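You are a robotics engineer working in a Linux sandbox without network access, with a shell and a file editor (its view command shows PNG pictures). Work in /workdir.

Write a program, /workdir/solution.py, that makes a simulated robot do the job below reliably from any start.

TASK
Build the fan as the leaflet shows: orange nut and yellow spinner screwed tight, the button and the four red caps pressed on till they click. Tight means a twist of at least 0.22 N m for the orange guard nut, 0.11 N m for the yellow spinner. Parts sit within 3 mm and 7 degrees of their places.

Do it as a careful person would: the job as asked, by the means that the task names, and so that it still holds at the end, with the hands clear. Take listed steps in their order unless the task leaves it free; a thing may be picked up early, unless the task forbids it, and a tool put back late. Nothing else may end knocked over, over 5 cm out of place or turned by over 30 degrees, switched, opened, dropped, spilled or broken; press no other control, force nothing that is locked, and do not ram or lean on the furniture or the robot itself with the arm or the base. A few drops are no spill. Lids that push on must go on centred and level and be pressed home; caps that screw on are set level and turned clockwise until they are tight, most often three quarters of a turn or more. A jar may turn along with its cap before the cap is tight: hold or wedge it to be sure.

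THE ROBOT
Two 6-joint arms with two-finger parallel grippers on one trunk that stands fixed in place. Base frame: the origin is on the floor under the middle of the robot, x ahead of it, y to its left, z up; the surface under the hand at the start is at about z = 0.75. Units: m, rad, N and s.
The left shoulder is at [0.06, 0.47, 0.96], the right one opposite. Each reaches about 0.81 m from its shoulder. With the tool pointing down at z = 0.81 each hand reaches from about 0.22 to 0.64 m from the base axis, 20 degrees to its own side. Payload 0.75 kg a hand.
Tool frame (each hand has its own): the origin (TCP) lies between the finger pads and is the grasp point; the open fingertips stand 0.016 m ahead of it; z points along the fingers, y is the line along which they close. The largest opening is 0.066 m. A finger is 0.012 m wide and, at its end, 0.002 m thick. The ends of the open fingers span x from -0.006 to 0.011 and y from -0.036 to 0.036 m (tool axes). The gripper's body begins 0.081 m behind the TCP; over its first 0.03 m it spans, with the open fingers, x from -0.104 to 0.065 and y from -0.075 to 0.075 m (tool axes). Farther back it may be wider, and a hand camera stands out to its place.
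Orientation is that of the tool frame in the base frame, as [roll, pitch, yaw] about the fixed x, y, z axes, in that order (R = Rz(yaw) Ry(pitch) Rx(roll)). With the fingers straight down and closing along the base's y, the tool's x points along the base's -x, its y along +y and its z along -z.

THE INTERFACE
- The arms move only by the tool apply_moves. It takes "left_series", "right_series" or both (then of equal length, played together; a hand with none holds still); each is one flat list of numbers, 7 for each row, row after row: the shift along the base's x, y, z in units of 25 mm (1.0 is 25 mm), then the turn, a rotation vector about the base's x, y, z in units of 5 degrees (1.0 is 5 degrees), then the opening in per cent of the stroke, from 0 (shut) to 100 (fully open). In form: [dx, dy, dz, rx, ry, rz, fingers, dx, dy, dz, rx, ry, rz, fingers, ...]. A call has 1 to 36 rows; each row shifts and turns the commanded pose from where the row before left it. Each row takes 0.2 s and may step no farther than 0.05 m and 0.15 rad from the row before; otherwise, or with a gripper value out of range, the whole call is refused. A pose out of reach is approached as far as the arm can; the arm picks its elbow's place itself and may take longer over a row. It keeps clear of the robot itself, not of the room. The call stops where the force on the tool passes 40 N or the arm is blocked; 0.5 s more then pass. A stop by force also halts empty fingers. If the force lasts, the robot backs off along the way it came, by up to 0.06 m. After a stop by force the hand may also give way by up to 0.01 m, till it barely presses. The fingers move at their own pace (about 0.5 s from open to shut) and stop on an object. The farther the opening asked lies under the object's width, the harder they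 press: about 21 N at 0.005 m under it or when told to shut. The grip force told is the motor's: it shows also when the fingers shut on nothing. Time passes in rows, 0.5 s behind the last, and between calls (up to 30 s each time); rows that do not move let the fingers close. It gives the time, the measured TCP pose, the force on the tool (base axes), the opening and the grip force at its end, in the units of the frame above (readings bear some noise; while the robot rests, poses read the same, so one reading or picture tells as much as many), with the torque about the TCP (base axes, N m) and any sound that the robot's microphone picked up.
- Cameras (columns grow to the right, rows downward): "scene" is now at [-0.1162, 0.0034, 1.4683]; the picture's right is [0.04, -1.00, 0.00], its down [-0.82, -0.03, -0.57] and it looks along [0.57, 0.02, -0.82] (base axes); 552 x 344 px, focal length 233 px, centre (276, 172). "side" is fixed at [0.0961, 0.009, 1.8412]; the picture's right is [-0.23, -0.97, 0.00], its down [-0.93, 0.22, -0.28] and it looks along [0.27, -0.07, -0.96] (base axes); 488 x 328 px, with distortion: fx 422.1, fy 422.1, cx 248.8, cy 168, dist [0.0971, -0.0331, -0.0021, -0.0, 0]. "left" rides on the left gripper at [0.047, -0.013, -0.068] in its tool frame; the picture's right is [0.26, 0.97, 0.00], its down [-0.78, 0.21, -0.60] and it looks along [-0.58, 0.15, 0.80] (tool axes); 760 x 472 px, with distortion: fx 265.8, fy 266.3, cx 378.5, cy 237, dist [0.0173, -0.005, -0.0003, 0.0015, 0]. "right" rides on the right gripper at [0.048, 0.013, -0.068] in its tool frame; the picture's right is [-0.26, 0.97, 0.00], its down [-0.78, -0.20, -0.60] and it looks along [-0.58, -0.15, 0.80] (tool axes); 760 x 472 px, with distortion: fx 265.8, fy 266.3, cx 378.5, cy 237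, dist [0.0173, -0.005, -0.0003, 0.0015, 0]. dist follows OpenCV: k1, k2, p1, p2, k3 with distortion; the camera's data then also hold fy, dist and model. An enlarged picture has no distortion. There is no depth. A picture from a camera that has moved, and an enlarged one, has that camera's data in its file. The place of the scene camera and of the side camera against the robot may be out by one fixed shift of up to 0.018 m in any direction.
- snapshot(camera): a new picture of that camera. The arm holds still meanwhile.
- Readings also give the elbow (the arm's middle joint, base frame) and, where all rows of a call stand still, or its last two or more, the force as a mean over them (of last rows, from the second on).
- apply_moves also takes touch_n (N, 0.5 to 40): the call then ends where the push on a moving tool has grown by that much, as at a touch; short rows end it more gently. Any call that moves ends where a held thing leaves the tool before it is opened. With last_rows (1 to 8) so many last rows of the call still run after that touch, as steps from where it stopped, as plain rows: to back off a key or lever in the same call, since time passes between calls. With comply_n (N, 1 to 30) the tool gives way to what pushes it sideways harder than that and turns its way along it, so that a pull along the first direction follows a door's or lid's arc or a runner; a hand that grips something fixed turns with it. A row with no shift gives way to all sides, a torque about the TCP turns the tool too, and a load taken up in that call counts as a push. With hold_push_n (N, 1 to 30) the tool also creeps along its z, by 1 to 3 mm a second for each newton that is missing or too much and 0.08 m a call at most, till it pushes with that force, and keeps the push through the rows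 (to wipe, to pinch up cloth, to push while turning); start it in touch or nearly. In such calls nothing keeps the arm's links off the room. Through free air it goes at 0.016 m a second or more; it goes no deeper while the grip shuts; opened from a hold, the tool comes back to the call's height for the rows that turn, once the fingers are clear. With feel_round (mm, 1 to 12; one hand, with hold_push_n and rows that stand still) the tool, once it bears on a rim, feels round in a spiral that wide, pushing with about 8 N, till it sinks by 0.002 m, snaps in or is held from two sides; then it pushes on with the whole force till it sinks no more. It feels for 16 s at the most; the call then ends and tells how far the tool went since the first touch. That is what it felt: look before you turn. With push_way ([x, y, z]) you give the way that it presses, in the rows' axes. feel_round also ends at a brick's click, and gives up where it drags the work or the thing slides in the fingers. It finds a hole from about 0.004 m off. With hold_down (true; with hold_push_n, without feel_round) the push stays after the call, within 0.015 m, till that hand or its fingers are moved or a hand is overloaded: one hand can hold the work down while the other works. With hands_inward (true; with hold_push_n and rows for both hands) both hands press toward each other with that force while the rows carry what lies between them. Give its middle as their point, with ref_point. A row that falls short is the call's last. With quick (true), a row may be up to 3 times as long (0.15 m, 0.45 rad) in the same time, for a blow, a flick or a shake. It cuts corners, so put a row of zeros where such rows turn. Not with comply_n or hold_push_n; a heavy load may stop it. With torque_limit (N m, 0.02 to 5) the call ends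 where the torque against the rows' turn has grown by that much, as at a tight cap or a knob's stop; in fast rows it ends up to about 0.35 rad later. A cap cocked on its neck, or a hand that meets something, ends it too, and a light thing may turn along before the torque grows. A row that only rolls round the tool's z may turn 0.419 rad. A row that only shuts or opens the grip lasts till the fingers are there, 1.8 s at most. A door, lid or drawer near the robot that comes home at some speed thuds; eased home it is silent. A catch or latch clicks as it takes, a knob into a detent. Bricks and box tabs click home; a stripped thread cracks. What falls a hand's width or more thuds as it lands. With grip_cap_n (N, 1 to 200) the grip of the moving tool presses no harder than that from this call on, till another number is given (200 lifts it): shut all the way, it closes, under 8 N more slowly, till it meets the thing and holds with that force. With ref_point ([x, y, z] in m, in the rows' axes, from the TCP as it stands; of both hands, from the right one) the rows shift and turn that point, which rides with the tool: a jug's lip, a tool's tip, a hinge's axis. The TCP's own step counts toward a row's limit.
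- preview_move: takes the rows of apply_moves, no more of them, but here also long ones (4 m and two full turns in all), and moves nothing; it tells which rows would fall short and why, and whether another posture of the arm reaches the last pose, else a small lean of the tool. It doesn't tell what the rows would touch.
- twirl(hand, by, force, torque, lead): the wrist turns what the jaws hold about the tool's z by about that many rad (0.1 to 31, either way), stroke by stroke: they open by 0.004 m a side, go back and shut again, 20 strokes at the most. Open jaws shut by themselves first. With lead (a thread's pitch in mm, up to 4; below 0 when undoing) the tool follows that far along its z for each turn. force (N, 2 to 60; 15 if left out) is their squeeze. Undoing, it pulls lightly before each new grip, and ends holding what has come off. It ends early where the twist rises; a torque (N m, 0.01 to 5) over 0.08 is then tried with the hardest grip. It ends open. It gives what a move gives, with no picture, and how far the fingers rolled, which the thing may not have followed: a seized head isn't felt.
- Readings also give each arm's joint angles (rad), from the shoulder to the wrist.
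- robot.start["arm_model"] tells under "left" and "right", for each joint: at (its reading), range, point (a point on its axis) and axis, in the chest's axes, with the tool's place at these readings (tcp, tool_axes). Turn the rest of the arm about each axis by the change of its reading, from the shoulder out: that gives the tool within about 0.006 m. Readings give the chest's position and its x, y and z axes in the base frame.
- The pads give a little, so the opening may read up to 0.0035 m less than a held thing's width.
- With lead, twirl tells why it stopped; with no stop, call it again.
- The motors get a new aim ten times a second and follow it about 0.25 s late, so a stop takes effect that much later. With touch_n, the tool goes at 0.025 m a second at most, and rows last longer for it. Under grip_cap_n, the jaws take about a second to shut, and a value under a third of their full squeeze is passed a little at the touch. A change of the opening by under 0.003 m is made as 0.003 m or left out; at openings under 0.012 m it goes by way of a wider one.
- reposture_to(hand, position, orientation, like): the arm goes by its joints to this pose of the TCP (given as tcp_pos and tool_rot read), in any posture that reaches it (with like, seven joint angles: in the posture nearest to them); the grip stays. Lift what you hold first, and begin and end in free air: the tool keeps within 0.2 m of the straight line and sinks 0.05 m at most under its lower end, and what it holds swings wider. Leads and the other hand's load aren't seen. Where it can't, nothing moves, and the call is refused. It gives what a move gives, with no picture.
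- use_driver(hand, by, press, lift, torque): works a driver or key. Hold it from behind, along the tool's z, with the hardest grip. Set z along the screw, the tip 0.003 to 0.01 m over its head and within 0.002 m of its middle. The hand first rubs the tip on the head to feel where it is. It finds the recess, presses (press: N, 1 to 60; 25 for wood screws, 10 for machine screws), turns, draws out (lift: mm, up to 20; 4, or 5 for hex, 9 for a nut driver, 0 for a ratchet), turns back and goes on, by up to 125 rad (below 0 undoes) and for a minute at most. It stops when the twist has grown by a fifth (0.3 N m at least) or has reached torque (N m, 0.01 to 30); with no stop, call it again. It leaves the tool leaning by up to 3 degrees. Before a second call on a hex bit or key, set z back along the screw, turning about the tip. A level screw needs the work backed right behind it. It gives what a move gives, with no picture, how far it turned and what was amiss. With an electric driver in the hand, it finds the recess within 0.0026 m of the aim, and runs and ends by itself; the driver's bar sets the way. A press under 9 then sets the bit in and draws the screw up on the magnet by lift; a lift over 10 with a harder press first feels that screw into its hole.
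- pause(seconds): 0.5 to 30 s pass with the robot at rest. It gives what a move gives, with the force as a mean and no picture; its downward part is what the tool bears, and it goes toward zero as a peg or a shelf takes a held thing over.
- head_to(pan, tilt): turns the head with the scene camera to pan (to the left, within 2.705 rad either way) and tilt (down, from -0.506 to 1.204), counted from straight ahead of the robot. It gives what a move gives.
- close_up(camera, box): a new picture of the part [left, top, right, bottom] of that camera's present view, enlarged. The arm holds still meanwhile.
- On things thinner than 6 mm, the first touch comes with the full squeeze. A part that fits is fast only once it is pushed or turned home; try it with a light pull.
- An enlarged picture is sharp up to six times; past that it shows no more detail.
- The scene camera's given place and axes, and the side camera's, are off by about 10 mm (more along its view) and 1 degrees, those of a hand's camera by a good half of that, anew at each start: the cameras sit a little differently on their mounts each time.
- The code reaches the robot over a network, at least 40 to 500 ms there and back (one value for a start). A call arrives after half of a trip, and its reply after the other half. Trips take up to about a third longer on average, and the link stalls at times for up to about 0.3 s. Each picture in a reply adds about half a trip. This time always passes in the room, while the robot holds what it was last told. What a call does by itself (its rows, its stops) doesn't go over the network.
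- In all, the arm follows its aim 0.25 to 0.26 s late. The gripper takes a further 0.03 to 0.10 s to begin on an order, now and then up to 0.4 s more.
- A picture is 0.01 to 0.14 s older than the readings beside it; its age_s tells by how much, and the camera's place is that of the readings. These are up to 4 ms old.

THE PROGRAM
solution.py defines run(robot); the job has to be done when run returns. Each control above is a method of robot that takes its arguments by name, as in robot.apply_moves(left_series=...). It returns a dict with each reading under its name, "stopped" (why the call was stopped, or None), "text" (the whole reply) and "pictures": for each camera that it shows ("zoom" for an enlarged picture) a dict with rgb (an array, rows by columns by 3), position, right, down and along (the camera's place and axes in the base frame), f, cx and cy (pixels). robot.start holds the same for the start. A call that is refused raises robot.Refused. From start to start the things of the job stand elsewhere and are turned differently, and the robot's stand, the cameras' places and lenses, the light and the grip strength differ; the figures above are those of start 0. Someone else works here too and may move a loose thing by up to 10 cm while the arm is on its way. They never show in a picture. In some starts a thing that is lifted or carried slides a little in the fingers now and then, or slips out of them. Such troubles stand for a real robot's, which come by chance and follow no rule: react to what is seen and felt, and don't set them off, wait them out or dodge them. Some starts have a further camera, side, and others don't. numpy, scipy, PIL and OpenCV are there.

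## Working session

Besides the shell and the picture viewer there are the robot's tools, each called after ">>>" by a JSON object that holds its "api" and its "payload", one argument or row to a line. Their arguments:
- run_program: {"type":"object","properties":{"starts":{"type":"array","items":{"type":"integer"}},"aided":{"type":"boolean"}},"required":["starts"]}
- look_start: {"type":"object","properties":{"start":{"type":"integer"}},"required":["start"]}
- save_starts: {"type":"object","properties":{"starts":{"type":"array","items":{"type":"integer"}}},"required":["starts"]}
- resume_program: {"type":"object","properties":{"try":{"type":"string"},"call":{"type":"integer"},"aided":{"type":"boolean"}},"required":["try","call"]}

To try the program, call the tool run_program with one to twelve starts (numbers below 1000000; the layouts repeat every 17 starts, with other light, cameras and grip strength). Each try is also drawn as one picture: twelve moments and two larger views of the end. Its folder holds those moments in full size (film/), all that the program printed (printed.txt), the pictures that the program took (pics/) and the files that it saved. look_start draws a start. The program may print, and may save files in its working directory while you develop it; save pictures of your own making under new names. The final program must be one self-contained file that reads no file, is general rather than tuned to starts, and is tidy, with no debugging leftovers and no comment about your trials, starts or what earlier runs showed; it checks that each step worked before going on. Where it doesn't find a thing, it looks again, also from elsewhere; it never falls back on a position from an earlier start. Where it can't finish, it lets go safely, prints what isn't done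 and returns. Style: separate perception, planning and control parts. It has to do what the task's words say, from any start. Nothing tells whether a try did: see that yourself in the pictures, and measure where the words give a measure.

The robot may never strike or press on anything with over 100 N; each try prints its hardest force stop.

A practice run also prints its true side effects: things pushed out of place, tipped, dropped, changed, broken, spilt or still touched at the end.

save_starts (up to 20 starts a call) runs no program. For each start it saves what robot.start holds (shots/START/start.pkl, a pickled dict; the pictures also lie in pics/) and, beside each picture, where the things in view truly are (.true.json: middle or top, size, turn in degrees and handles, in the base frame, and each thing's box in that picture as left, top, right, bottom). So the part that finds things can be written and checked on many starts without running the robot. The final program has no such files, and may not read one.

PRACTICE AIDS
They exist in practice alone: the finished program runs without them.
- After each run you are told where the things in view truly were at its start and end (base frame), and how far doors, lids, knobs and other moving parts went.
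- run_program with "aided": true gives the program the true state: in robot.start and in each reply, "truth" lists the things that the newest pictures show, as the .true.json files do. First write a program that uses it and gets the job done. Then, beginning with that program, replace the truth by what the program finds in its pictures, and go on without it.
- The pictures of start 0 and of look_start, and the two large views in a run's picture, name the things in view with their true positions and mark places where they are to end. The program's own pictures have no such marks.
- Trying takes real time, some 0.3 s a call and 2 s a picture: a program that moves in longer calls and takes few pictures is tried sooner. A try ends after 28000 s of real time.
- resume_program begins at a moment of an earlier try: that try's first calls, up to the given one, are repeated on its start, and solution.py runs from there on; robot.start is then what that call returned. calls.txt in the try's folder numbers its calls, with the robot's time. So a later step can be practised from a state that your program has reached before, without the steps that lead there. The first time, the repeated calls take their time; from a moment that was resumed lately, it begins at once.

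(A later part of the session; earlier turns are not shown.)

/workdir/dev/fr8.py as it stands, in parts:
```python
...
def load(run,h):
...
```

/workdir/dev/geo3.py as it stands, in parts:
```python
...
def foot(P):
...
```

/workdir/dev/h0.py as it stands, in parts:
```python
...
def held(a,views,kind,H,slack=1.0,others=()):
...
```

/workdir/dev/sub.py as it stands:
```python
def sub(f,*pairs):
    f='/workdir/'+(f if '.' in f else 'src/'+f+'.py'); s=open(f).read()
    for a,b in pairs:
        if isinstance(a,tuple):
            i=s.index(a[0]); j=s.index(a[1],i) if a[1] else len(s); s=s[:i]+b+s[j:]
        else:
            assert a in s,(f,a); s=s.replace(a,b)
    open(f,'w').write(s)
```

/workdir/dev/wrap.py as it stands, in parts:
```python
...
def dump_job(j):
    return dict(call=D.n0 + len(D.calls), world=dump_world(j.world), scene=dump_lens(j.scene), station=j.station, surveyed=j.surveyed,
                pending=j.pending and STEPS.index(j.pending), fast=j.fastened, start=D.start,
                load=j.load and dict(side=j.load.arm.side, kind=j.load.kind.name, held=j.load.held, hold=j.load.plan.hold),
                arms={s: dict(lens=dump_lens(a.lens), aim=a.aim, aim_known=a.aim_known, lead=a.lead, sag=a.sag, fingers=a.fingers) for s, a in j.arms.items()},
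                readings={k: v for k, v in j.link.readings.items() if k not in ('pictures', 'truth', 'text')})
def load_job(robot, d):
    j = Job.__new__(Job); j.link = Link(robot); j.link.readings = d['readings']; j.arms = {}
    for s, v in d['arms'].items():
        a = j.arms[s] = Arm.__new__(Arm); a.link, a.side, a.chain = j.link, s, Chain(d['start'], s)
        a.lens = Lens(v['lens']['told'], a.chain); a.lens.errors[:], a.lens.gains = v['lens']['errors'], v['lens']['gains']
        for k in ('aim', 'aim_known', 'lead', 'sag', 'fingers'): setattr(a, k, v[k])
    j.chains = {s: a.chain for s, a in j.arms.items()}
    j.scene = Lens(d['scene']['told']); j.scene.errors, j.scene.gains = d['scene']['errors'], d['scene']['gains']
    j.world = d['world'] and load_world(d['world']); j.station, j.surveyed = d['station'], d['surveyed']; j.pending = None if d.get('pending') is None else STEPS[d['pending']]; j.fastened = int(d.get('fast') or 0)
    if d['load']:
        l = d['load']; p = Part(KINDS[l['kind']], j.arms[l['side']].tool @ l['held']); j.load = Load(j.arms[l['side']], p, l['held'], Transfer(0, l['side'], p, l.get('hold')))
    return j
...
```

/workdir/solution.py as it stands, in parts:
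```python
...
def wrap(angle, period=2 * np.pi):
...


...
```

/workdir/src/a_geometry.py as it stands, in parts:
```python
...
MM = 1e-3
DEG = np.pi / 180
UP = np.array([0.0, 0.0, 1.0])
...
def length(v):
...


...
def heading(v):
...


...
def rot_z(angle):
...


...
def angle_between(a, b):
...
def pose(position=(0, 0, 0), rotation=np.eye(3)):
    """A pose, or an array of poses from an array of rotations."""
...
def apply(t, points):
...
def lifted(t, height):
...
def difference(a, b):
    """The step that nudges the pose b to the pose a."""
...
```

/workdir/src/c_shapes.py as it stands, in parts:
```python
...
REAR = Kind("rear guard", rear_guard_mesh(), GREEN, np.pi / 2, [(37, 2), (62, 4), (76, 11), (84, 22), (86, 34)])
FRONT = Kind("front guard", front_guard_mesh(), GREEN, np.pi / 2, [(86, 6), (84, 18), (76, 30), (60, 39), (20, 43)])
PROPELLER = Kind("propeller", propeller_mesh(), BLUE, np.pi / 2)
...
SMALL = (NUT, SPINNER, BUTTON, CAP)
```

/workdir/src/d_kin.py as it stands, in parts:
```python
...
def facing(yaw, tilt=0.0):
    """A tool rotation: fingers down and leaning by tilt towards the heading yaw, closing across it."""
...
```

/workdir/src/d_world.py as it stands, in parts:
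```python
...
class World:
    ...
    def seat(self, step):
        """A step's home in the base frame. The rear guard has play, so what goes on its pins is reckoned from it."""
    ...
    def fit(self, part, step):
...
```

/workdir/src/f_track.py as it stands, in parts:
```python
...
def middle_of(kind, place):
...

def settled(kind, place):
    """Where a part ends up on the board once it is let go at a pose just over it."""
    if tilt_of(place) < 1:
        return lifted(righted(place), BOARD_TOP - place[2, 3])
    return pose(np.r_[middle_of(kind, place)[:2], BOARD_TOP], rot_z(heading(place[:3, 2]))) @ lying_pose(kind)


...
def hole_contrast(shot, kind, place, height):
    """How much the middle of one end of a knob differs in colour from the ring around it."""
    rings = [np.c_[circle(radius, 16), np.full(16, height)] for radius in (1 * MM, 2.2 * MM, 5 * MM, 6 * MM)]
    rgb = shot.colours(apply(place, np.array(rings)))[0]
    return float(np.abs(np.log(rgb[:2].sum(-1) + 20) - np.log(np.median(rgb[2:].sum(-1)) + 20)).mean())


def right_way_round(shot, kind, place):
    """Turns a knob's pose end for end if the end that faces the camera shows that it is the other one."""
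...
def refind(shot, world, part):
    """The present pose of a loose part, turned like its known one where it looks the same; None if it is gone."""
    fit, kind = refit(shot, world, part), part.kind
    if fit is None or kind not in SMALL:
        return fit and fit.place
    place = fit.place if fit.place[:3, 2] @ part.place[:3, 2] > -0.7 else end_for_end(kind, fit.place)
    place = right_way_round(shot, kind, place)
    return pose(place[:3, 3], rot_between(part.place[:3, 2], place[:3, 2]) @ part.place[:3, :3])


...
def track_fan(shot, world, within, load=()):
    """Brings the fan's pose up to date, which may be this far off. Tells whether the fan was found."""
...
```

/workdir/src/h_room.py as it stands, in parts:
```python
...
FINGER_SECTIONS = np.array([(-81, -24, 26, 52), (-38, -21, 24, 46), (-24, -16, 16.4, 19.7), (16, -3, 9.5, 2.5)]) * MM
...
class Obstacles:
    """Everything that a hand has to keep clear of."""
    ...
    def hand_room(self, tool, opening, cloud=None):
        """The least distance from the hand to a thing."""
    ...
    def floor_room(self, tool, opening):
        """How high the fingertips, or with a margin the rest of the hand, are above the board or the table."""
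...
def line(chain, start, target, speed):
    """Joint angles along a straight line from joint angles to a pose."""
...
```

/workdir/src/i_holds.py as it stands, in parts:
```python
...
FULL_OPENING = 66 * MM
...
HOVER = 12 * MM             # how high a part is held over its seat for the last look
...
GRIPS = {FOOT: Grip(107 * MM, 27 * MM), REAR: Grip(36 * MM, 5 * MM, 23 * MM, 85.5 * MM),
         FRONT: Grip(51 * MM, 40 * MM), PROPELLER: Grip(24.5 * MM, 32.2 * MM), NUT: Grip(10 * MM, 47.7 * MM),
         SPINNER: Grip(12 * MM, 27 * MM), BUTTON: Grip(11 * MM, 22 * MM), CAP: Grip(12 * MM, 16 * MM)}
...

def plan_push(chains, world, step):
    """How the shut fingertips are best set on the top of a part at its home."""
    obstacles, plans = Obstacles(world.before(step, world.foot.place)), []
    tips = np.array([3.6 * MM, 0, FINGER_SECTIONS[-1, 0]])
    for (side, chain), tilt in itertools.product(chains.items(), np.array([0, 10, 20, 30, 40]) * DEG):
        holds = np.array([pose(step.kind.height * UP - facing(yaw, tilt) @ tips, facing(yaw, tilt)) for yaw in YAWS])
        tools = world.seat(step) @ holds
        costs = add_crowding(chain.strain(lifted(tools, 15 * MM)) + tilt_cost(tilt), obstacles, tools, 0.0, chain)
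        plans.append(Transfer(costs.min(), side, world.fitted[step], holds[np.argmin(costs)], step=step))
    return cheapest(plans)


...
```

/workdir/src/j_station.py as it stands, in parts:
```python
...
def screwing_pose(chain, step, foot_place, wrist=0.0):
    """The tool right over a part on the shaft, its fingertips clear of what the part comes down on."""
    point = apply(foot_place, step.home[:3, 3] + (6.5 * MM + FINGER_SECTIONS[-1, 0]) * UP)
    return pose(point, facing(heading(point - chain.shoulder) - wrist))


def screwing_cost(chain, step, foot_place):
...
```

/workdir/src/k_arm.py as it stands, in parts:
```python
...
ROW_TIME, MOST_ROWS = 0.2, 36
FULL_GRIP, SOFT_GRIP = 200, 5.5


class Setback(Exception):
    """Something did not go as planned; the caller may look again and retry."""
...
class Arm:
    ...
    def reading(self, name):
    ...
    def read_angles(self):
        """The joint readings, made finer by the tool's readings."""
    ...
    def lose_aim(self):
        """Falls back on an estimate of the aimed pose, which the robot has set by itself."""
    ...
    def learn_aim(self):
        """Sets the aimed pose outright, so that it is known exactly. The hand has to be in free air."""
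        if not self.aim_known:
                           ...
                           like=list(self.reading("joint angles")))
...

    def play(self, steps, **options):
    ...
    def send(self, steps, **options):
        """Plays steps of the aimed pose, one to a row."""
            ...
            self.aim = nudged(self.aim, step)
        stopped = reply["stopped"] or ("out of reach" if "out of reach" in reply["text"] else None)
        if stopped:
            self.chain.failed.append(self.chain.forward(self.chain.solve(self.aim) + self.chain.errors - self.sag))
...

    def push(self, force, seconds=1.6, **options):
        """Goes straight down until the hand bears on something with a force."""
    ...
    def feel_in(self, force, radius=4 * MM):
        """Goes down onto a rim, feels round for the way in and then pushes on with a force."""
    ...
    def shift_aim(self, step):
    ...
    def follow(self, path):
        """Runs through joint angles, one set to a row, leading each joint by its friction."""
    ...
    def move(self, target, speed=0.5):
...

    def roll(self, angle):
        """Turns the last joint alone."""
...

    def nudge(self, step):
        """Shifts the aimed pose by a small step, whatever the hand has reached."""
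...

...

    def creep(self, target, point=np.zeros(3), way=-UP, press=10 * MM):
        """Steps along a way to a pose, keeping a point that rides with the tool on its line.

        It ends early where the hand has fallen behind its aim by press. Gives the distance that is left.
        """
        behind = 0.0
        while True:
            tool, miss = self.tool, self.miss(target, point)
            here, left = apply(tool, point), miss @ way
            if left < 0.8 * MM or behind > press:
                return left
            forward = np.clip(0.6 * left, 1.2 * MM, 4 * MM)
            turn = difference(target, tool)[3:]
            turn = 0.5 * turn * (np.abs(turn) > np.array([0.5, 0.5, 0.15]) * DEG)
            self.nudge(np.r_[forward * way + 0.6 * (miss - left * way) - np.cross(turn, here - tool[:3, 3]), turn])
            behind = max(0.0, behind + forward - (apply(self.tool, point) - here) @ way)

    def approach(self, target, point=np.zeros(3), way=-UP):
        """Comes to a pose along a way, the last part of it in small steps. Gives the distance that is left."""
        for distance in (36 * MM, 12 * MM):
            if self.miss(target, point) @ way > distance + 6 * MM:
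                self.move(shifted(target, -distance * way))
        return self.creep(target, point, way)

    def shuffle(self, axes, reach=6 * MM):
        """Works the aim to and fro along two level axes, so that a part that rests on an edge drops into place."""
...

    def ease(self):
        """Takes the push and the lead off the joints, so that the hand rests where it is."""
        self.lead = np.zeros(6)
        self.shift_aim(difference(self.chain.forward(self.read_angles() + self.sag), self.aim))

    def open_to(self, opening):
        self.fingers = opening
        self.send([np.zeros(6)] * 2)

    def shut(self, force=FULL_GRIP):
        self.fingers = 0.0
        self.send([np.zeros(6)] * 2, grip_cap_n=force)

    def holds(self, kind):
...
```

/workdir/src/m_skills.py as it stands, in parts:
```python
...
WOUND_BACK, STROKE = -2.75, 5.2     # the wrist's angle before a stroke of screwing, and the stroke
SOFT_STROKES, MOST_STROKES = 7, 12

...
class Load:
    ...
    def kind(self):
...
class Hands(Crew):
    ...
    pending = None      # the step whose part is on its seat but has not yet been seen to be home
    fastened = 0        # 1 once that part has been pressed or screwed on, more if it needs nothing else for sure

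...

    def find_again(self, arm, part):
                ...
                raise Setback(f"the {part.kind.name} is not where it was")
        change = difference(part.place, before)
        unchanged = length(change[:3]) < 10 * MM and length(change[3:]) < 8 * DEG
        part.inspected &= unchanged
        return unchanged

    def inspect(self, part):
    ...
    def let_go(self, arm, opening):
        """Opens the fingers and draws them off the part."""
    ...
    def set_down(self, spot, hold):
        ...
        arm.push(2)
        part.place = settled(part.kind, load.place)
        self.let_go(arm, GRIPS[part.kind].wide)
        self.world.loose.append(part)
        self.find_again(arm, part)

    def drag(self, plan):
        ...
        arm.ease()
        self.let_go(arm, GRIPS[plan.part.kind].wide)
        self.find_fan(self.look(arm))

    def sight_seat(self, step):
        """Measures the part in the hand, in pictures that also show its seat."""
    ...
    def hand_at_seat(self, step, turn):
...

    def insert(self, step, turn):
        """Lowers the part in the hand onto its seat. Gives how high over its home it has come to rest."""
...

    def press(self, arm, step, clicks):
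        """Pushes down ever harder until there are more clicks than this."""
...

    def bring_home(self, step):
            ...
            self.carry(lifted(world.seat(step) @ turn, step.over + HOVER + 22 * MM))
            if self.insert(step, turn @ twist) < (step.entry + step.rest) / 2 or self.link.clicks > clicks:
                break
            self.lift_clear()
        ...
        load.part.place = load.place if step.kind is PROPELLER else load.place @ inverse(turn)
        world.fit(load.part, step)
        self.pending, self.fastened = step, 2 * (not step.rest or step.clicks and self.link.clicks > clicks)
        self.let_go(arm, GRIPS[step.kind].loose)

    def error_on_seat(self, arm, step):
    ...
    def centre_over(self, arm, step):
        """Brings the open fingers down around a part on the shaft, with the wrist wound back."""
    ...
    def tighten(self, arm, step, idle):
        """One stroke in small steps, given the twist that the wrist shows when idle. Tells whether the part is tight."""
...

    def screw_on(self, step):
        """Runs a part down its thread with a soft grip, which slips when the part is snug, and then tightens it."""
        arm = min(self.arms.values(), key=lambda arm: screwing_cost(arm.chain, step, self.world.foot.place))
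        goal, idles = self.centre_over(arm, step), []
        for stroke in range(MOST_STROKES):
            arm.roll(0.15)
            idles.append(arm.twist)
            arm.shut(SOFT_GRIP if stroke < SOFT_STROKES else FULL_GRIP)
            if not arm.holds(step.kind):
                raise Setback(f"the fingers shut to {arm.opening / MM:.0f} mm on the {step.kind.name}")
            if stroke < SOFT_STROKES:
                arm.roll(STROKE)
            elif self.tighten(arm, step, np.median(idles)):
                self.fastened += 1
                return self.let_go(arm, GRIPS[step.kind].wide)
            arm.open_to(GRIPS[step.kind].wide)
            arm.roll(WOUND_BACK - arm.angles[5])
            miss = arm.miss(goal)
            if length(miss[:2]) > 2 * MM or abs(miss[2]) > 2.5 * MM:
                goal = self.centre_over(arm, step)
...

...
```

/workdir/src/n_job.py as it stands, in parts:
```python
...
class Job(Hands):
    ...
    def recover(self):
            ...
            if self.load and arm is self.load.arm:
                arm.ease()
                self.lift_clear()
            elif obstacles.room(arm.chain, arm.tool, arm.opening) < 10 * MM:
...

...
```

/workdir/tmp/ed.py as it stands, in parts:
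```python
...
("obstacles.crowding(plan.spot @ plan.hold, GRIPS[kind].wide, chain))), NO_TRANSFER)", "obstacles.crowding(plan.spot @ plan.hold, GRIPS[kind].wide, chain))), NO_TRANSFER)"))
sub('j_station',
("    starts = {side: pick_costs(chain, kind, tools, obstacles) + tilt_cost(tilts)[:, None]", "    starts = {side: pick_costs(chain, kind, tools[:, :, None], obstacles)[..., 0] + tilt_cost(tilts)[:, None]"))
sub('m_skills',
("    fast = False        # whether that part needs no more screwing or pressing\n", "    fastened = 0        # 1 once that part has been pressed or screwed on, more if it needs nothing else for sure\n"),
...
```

View /workdir/tmp/m.png

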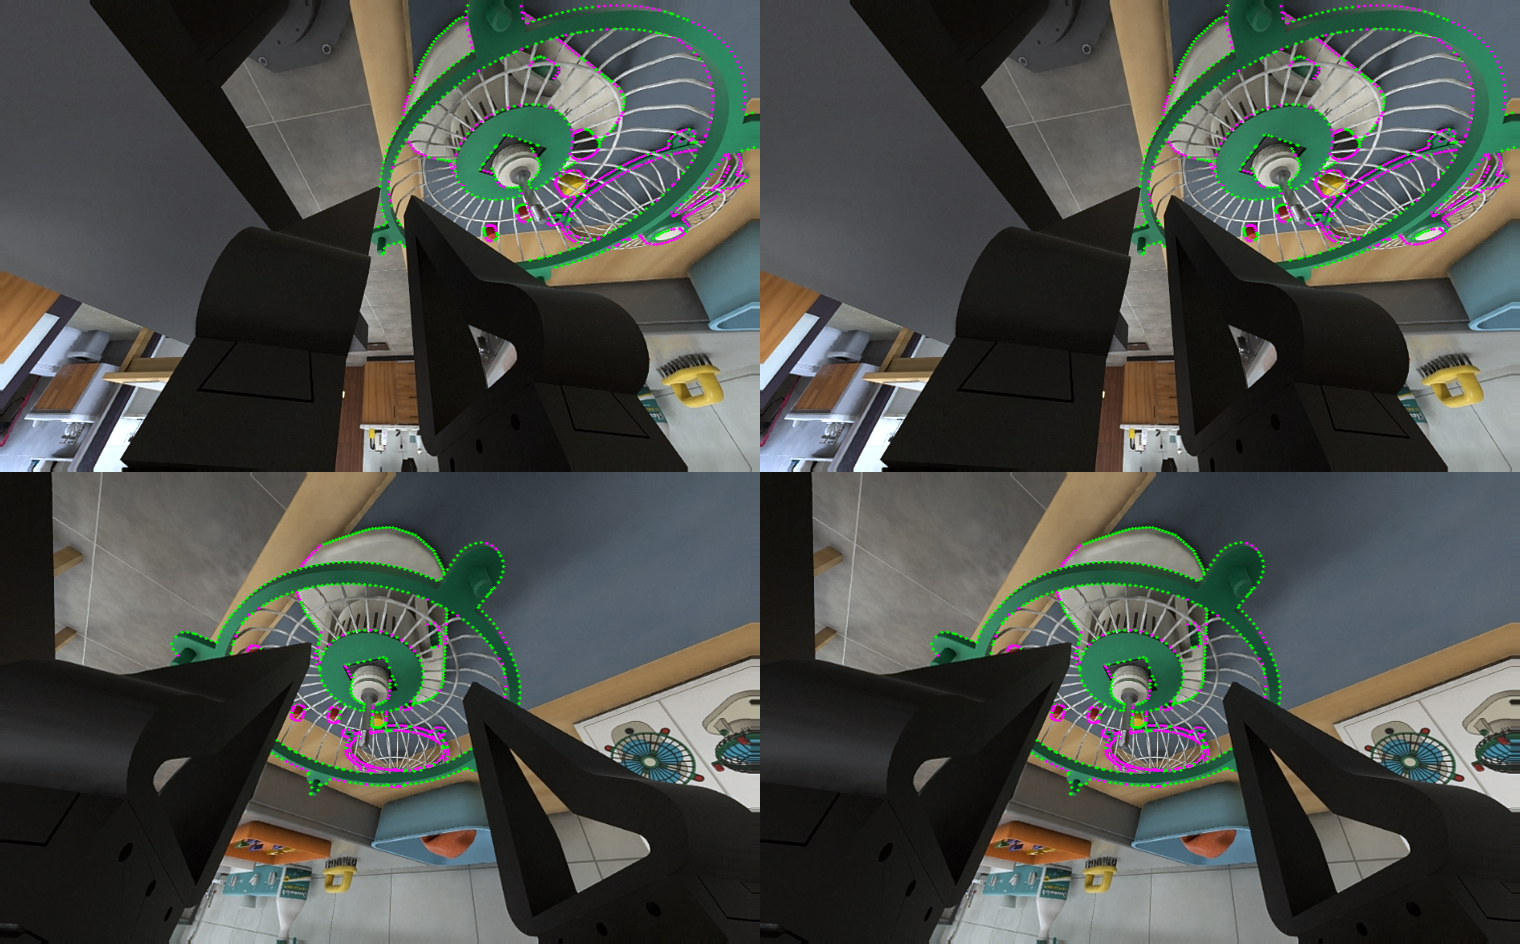

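```bash
cd /workdir; python - <<'E'
import sys; sys.path.insert(0,'dev')
from sub import sub
sub('k_arm',
('FULL_GRIP, SOFT_GRIP = 200, 5.5\n',''),
('''        stopped = reply["stopped"] or ("out of reach" if "out of reach" in reply["text"] else None)
''','''        stopped = reply["stopped"] or ("out of reach" if "out of reach" in reply["text"] and np.any(steps) else None)
'''),
(('    def roll(self, angle):','    def nudge('),'''    def roll_steps(self, angle):
        count = int(np.ceil(abs(angle) / 0.4))
        return [np.r_[0, 0, 0, self.aim[:3, 2] * angle / count]] * count

    def roll(self, angle):
        """Turns the last joint alone."""
        self.send(self.roll_steps(angle))

    def spin(self, angle, torque):
        """Rolls until the twist has grown by a torque. Tells whether the whole angle was made."""
        if self.play(self.roll_steps(angle), torque_limit=torque)["stopped"]:
            self.lose_aim()
            return False
        self.aim = self.aim @ pose(rotation=rot_z(angle))
        return True

'''),
(('    def creep(self','    def approach('),'''    def creep(self, target, point=np.zeros(3), way=-UP, press=10 * MM):
        """Steps along a way to a pose, keeping a point that rides with the tool on its line.

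        It ends early where the hand bears on something and has fallen behind its aim by press. Gives the distance
        that is left. Turns are kept small, since they move the point unless all joints follow.
        """
        behind, trims = 0.0, 0
        while True:
            tool, miss = self.tool, self.miss(target, point)
            here, left = apply(tool, point), miss @ way
            aside, there = miss - left * way, left < 0.8 * MM
            if there and (length(aside) < 1.2 * MM or trims == 3):
                return left
            if behind > press * (1 if way @ self.reading("ft_force") < -6 else 2):
                return left
            forward = 0.0 if there else np.clip(0.6 * left, 1.2 * MM, 4 * MM)
            turn = difference(target, tool)[3:]
            turn = np.clip(turn / 2, -0.35 * DEG, 0.35 * DEG) * (np.abs(turn) > np.array([0.7, 0.7, 0.15]) * DEG)
            turn[:2] *= left > 4 * MM
            self.nudge(np.r_[forward * way + 0.6 * aside - np.cross(turn, here - tool[:3, 3]), turn])
            behind, trims = max(0.0, behind + forward - (apply(self.tool, point) - here) @ way), trims + there

'''),
(('    def ease(self):','    def open_to('),'''    def ease(self):
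        """Takes the push and the lead off the joints, so that the hand rests where it is."""
        if self.aim_known:
            self.lead = np.zeros(6)
            self.shift_aim(difference(self.chain.forward(self.read_angles() + self.sag), self.aim))
        else:
            self.lose_aim()
            self.learn_aim()

'''),
('''    def shut(self, force=FULL_GRIP):
        self.fingers = 0.0
        self.send([np.zeros(6)] * 2, grip_cap_n=force)
''','''    def shut(self):
        self.open_to(0.0)
'''),
('''"""Sets the aimed pose outright, so that it is known exactly. The hand has to be in free air."""''','''"""Sets the aimed pose outright, so that it is known exactly."""'''))
sub('i_holds',
('''def plan_push(''','''def plan_release(world, part, tool):
    """How wide the fingers can open around a part without coming near to anything else."""
    grip, obstacles = GRIPS[part.kind], Obstacles(world)
    openings = np.linspace(min(FULL_OPENING, grip.width + 26 * MM), grip.loose, 7)
    rooms = [min(obstacles.hand_room(tool, opening), obstacles.floor_room(tool, opening), 4 * MM) for opening in openings]
    return openings[np.argmax(np.array(rooms) > max(rooms) - 0.5 * MM)]


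def plan_push('''))
sub('j_station',
('''    point = apply(foot_place, step.home[:3, 3] + (6.5 * MM + FINGER_SECTIONS[-1, 0]) * UP)
    return pose(point, facing(heading(point - chain.shoulder) - wrist))
''','''    point = apply(foot_place, step.home[:3, 3] + (6 * MM + FINGER_SECTIONS[-1, 0]) * UP)
    return pose(point, facing(heading(point - chain.shoulder) - wrist)) @ pose([-1 * MM, 0, 0])
'''))
sub('f_track',
('''    """How much the middle of one end of a knob differs in colour from the ring around it."""''','''    """How much the middle of one end of a knob stands out from the ring around it. A bright one may be a gleam."""'''),
('''    return float(np.abs(np.log(rgb[:2].sum(-1) + 20) - np.log(np.median(rgb[2:].sum(-1)) + 20)).mean())
''','''    darker = np.log(np.median(rgb[2:].sum(-1)) + 20) - np.log(rgb[:2].sum(-1) + 20)
    return float(np.maximum(darker, -0.4 * darker).mean())
'''),
('''    place = right_way_round(shot, kind, place)
    return pose''','''    if not part.inspected or not is_near(kind, place, part.place, 30 * DEG):
        place = right_way_round(shot, kind, place)
    return pose'''),
('''def settled(kind, place):''','''def is_near(kind, place, other, turn):
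    """Whether two poses of a part are the same, but for the errors of measuring and for this much of a turn."""
    turned = length(difference(place, other)[3:]) if kind.period else angle_between(place[:3, 2], other[:3, 2])
    return length(middle_of(kind, place) - middle_of(kind, other)) < 10 * MM and turned < turn


def settled(kind, place):'''))
sub('m_skills',
('SOFT_STROKES, MOST_STROKES = 7, 12','FREE_STROKES, MOST_STROKES = 7, 12   # a thread runs free for a little over six turns'),
('''    fastened = 0 ''','''    strokes = 0         # how many strokes of screwing it has had
    fastened = 0 '''),
('''        change = difference(part.place, before)
        unchanged = length(change[:3]) < 10 * MM and length(change[3:]) < 8 * DEG
        part.inspected &= unchanged
        return unchanged
''','''        part.inspected &= is_near(part.kind, part.place, before, 30 * DEG)
        return is_near(part.kind, part.place, before, 8 * DEG)
'''),
('''        part.place = settled(part.kind, load.place)
        self.let_go(arm, GRIPS[part.kind].wide)
''','''        part.place = settled(part.kind, load.place)
        self.let_go(arm, max(GRIPS[part.kind].wide, plan_release(self.world, part, arm.tool)))
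'''),
('''        arm.ease()
        self.let_go(arm, GRIPS[plan.part.kind].wide)''','''        self.let_go(arm, GRIPS[plan.part.kind].wide)'''),
(('    def insert(self','    def press('),'''    def look_at_seat(self, step, turn):
        """Measures the part in the hand and its seat in the same pictures. Gives the hand's pose for the part's home."""
        shot = self.sight_seat(step)
        if step.kind is not FRONT:      # from close by it hides the rear guard
            track_fan(shot, self.world, 4 * MM, [self.load.part])
        return self.hand_at_seat(step, turn)

    def insert(self, step, turn):
        """Lowers the part in the hand onto its seat. Tells whether it has gone on."""
        arm, point, clicks = self.load.arm, self.load.held[:3, 3], self.link.clicks
        arm.approach(lifted(self.hand_at_seat(step, turn), step.entry + HOVER), point)
        goal, point = self.look_at_seat(step, turn), self.load.held[:3, 3]
        if angle_between(goal[:3, 2], arm.tool[:3, 2]) > 2.5 * DEG:
            arm.move(lifted(goal, step.entry + HOVER + 5 * MM), 0.3)
        arm.creep(lifted(goal, step.entry + 2 * MM), point)
        if step.kind is REAR:
            if arm.creep(lifted(goal, -1.5 * MM), point, press=7 * MM) < 6 * MM:
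                arm.shuffle(self.world.foot.place)
        elif step.kind is PROPELLER:
            arm.push(step.push, 3.0)
            if -arm.miss(goal, point)[2] > step.entry / 2:
                arm.feel_in(step.push)
        else:
            arm.feel_in(step.push)
        if self.link.clicks > clicks:
            return True
        arm.ease()
        if step.kind in SMALL:
            goal, point = self.look_at_seat(step, turn), self.load.held[:3, 3]
        miss = arm.miss(goal, point)
        return -miss[2] < (step.entry + step.rest) / 2 and length(miss[:2]) < (3 * MM if step.kind in SMALL else 8 * MM)

'''),
('''            if self.insert(step, turn @ twist) < (step.entry + step.rest) / 2 or self.link.clicks > clicks:
''','''            if self.insert(step, turn @ twist):
'''),
('''        world.fit(load.part, step)
        self.pending, self.fastened = step, 2 * (not step.rest or step.clicks and self.link.clicks > clicks)
        self.let_go(arm, GRIPS[step.kind].loose)
''','''        opening = plan_release(world, load.part, arm.tool)
        world.fit(load.part, step)
        self.pending, self.strokes = step, 0
        self.fastened = 2 * (not step.rest or step.clicks and self.link.clicks > clicks)
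        self.let_go(arm, opening)
'''),
(('    def screw_on(self','            arm.open_to(GRIPS[step.kind].wide)\n            arm.roll(WOUND'),'''    def screw_on(self, step):
        """Runs a part down its thread in quick strokes, and then tightens it."""
        arm = min(self.arms.values(), key=lambda arm: screwing_cost(arm.chain, step, self.world.foot.place))
        goal, idles = self.centre_over(arm, step), []
        for _ in range(MOST_STROKES):
            arm.roll(0.15)
            idles.append(arm.twist)
            arm.shut()
            if not arm.holds(step.kind):
                raise Setback(f"the fingers shut to {arm.opening / MM:.0f} mm on the {step.kind.name}")
            self.strokes += 1
            if self.strokes <= FREE_STROKES:
                if not arm.spin(STROKE, step.twist / 2):
                    self.strokes = FREE_STROKES
                    arm.ease()
            elif self.tighten(arm, step, np.median(idles)):
                self.fastened += 1
                return self.let_go(arm, GRIPS[step.kind].wide)
'''))
E
grep -n "fastened\|fast" dev/wrap.py | cut -c1-80; sed -n 150,200p dev/wrap.py | cut -c1-250; cat dev/build.py
```

```text
26:                pending=j.pending and STEPS.index(j.pending), fast=j.fastened
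38:    j.world = d['world'] and load_world(d['world']); j.station, j.surveyed = 
"""build.py [final] | [stop=EXPR] [resume=RUN:ACT] [extra=FILE]"""
import sys,glob,pickle,base64,zlib,re
o=dict(a.split('=',1) for a in sys.argv[1:] if '=' in a)
s='\n\n\n'.join(open(f).read().strip('\n') for f in sorted(glob.glob('/workdir/src/[a-z]_*.py')))+'\n'
if 'final' not in sys.argv:
    r=None
    if 'resume' in o:
        run,k=o['resume'].split(':'); L=pickle.load(open(glob.glob(f'/workdir/runs/{run}*')[0]+'/log.pkl','rb')); d=L['shots'][int(k[1:])]['state'] if k[0]=='s' else L['states'][int(k)]; r=base64.b64encode(zlib.compress(pickle.dumps(d))).decode(); print('resume at call',d['call'])
    s+=open('/workdir/dev/wrap.py').read().replace('@RESUME@',repr(r)).replace('@STOP@',repr(o.get('stop')))
    if 'extra' in o: s+=open(o['extra']).read()
compile(s,'solution.py','exec'); open('/workdir/solution.py','w').write(s); print(len(s.split('\n')),'lines')
```

```bash
cd /workdir; sed -n '/^@patch(Arm, .creep.)/,$p' dev/wrap.py | cut -c1-220; python - <<'E'
import sys; sys.path.insert(0,'dev')
from sub import sub
sub('dev/wrap.py',("fast=j.fastened,","fast=j.fastened, strokes=j.strokes,"),("j.fastened = int(d.get('fast') or 0)","j.fastened = int(d.get('fast') or 0); j.strokes = d.get('strokes', 0)"))
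E
python dev/build.py 'stop=D.setbacks>=6 or len(D.states)>55'; python -m pyflakes solution.py 2>&1 | head
```

```text
@patch(Arm, 'creep')
def _(old, s, target, point=np.zeros(3), *a, **k):
    r = old(s, target, point, *a, **k); note('creep left %.1f miss %s turn %s F %s' % (r * 1e3, s.miss(target, point) * 1e3, difference(target, s.tool)[3:] / DEG, np.array(s.reading('ft_force')))); return r
@patch(Arm, 'shut')
def _(old, s, *a):
    before = s.tool; old(s, *a); note('shut %.1f moved %s' % (s.opening * 1e3, (s.tool - before)[:3, 3] * 1e3))
class Halt(BaseException): pass
@patch(Job, 'act')
def _(old, s):
    D.states.append(dump_job(s)); note('=== act', len(D.states) - 1, 'cpu %.0f wall %.0f' % (time.process_time(), time.time() - D.t0)); save()
    if STOP and eval(STOP): raise Halt
    return old(s)
@patch(Job, '__init__')
def _(old, s, robot):
    if RESUME:
        d = pickle.loads(zlib.decompress(base64.b64decode(RESUME))); D.start, D.n0 = d['start'], d['call']; s.__dict__ = load_job(robot, d).__dict__; s.begin = lambda: None
    else:
        D.start = {k: robot.start[k] for k in ('arm_model', 'chest position', 'chest axes')}; old(s, robot)
    D.job = s
def save():
    open('trace.txt', 'w').write('\n'.join(D.lines) + '\n')
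    pickle.dump(dict(n0=D.n0, calls=D.calls, shots=D.shots, states=D.states), open('log.pkl', 'wb'))
_run = run
def run(robot):
    try: _run(robot)
    except Halt: _print('halted')
    except Exception: note(traceback.format_exc()); _print(traceback.format_exc()[-700:])
    finally:
        note('end cpu %.0f wall %.0f' % (time.process_time(), time.time() - D.t0)); save(); _print('calls', len(D.calls), 'cpu %.0f wall %.0f' % (time.process_time(), time.time() - D.t0))
2979 lines
python3.13: No module named pyflakes
```

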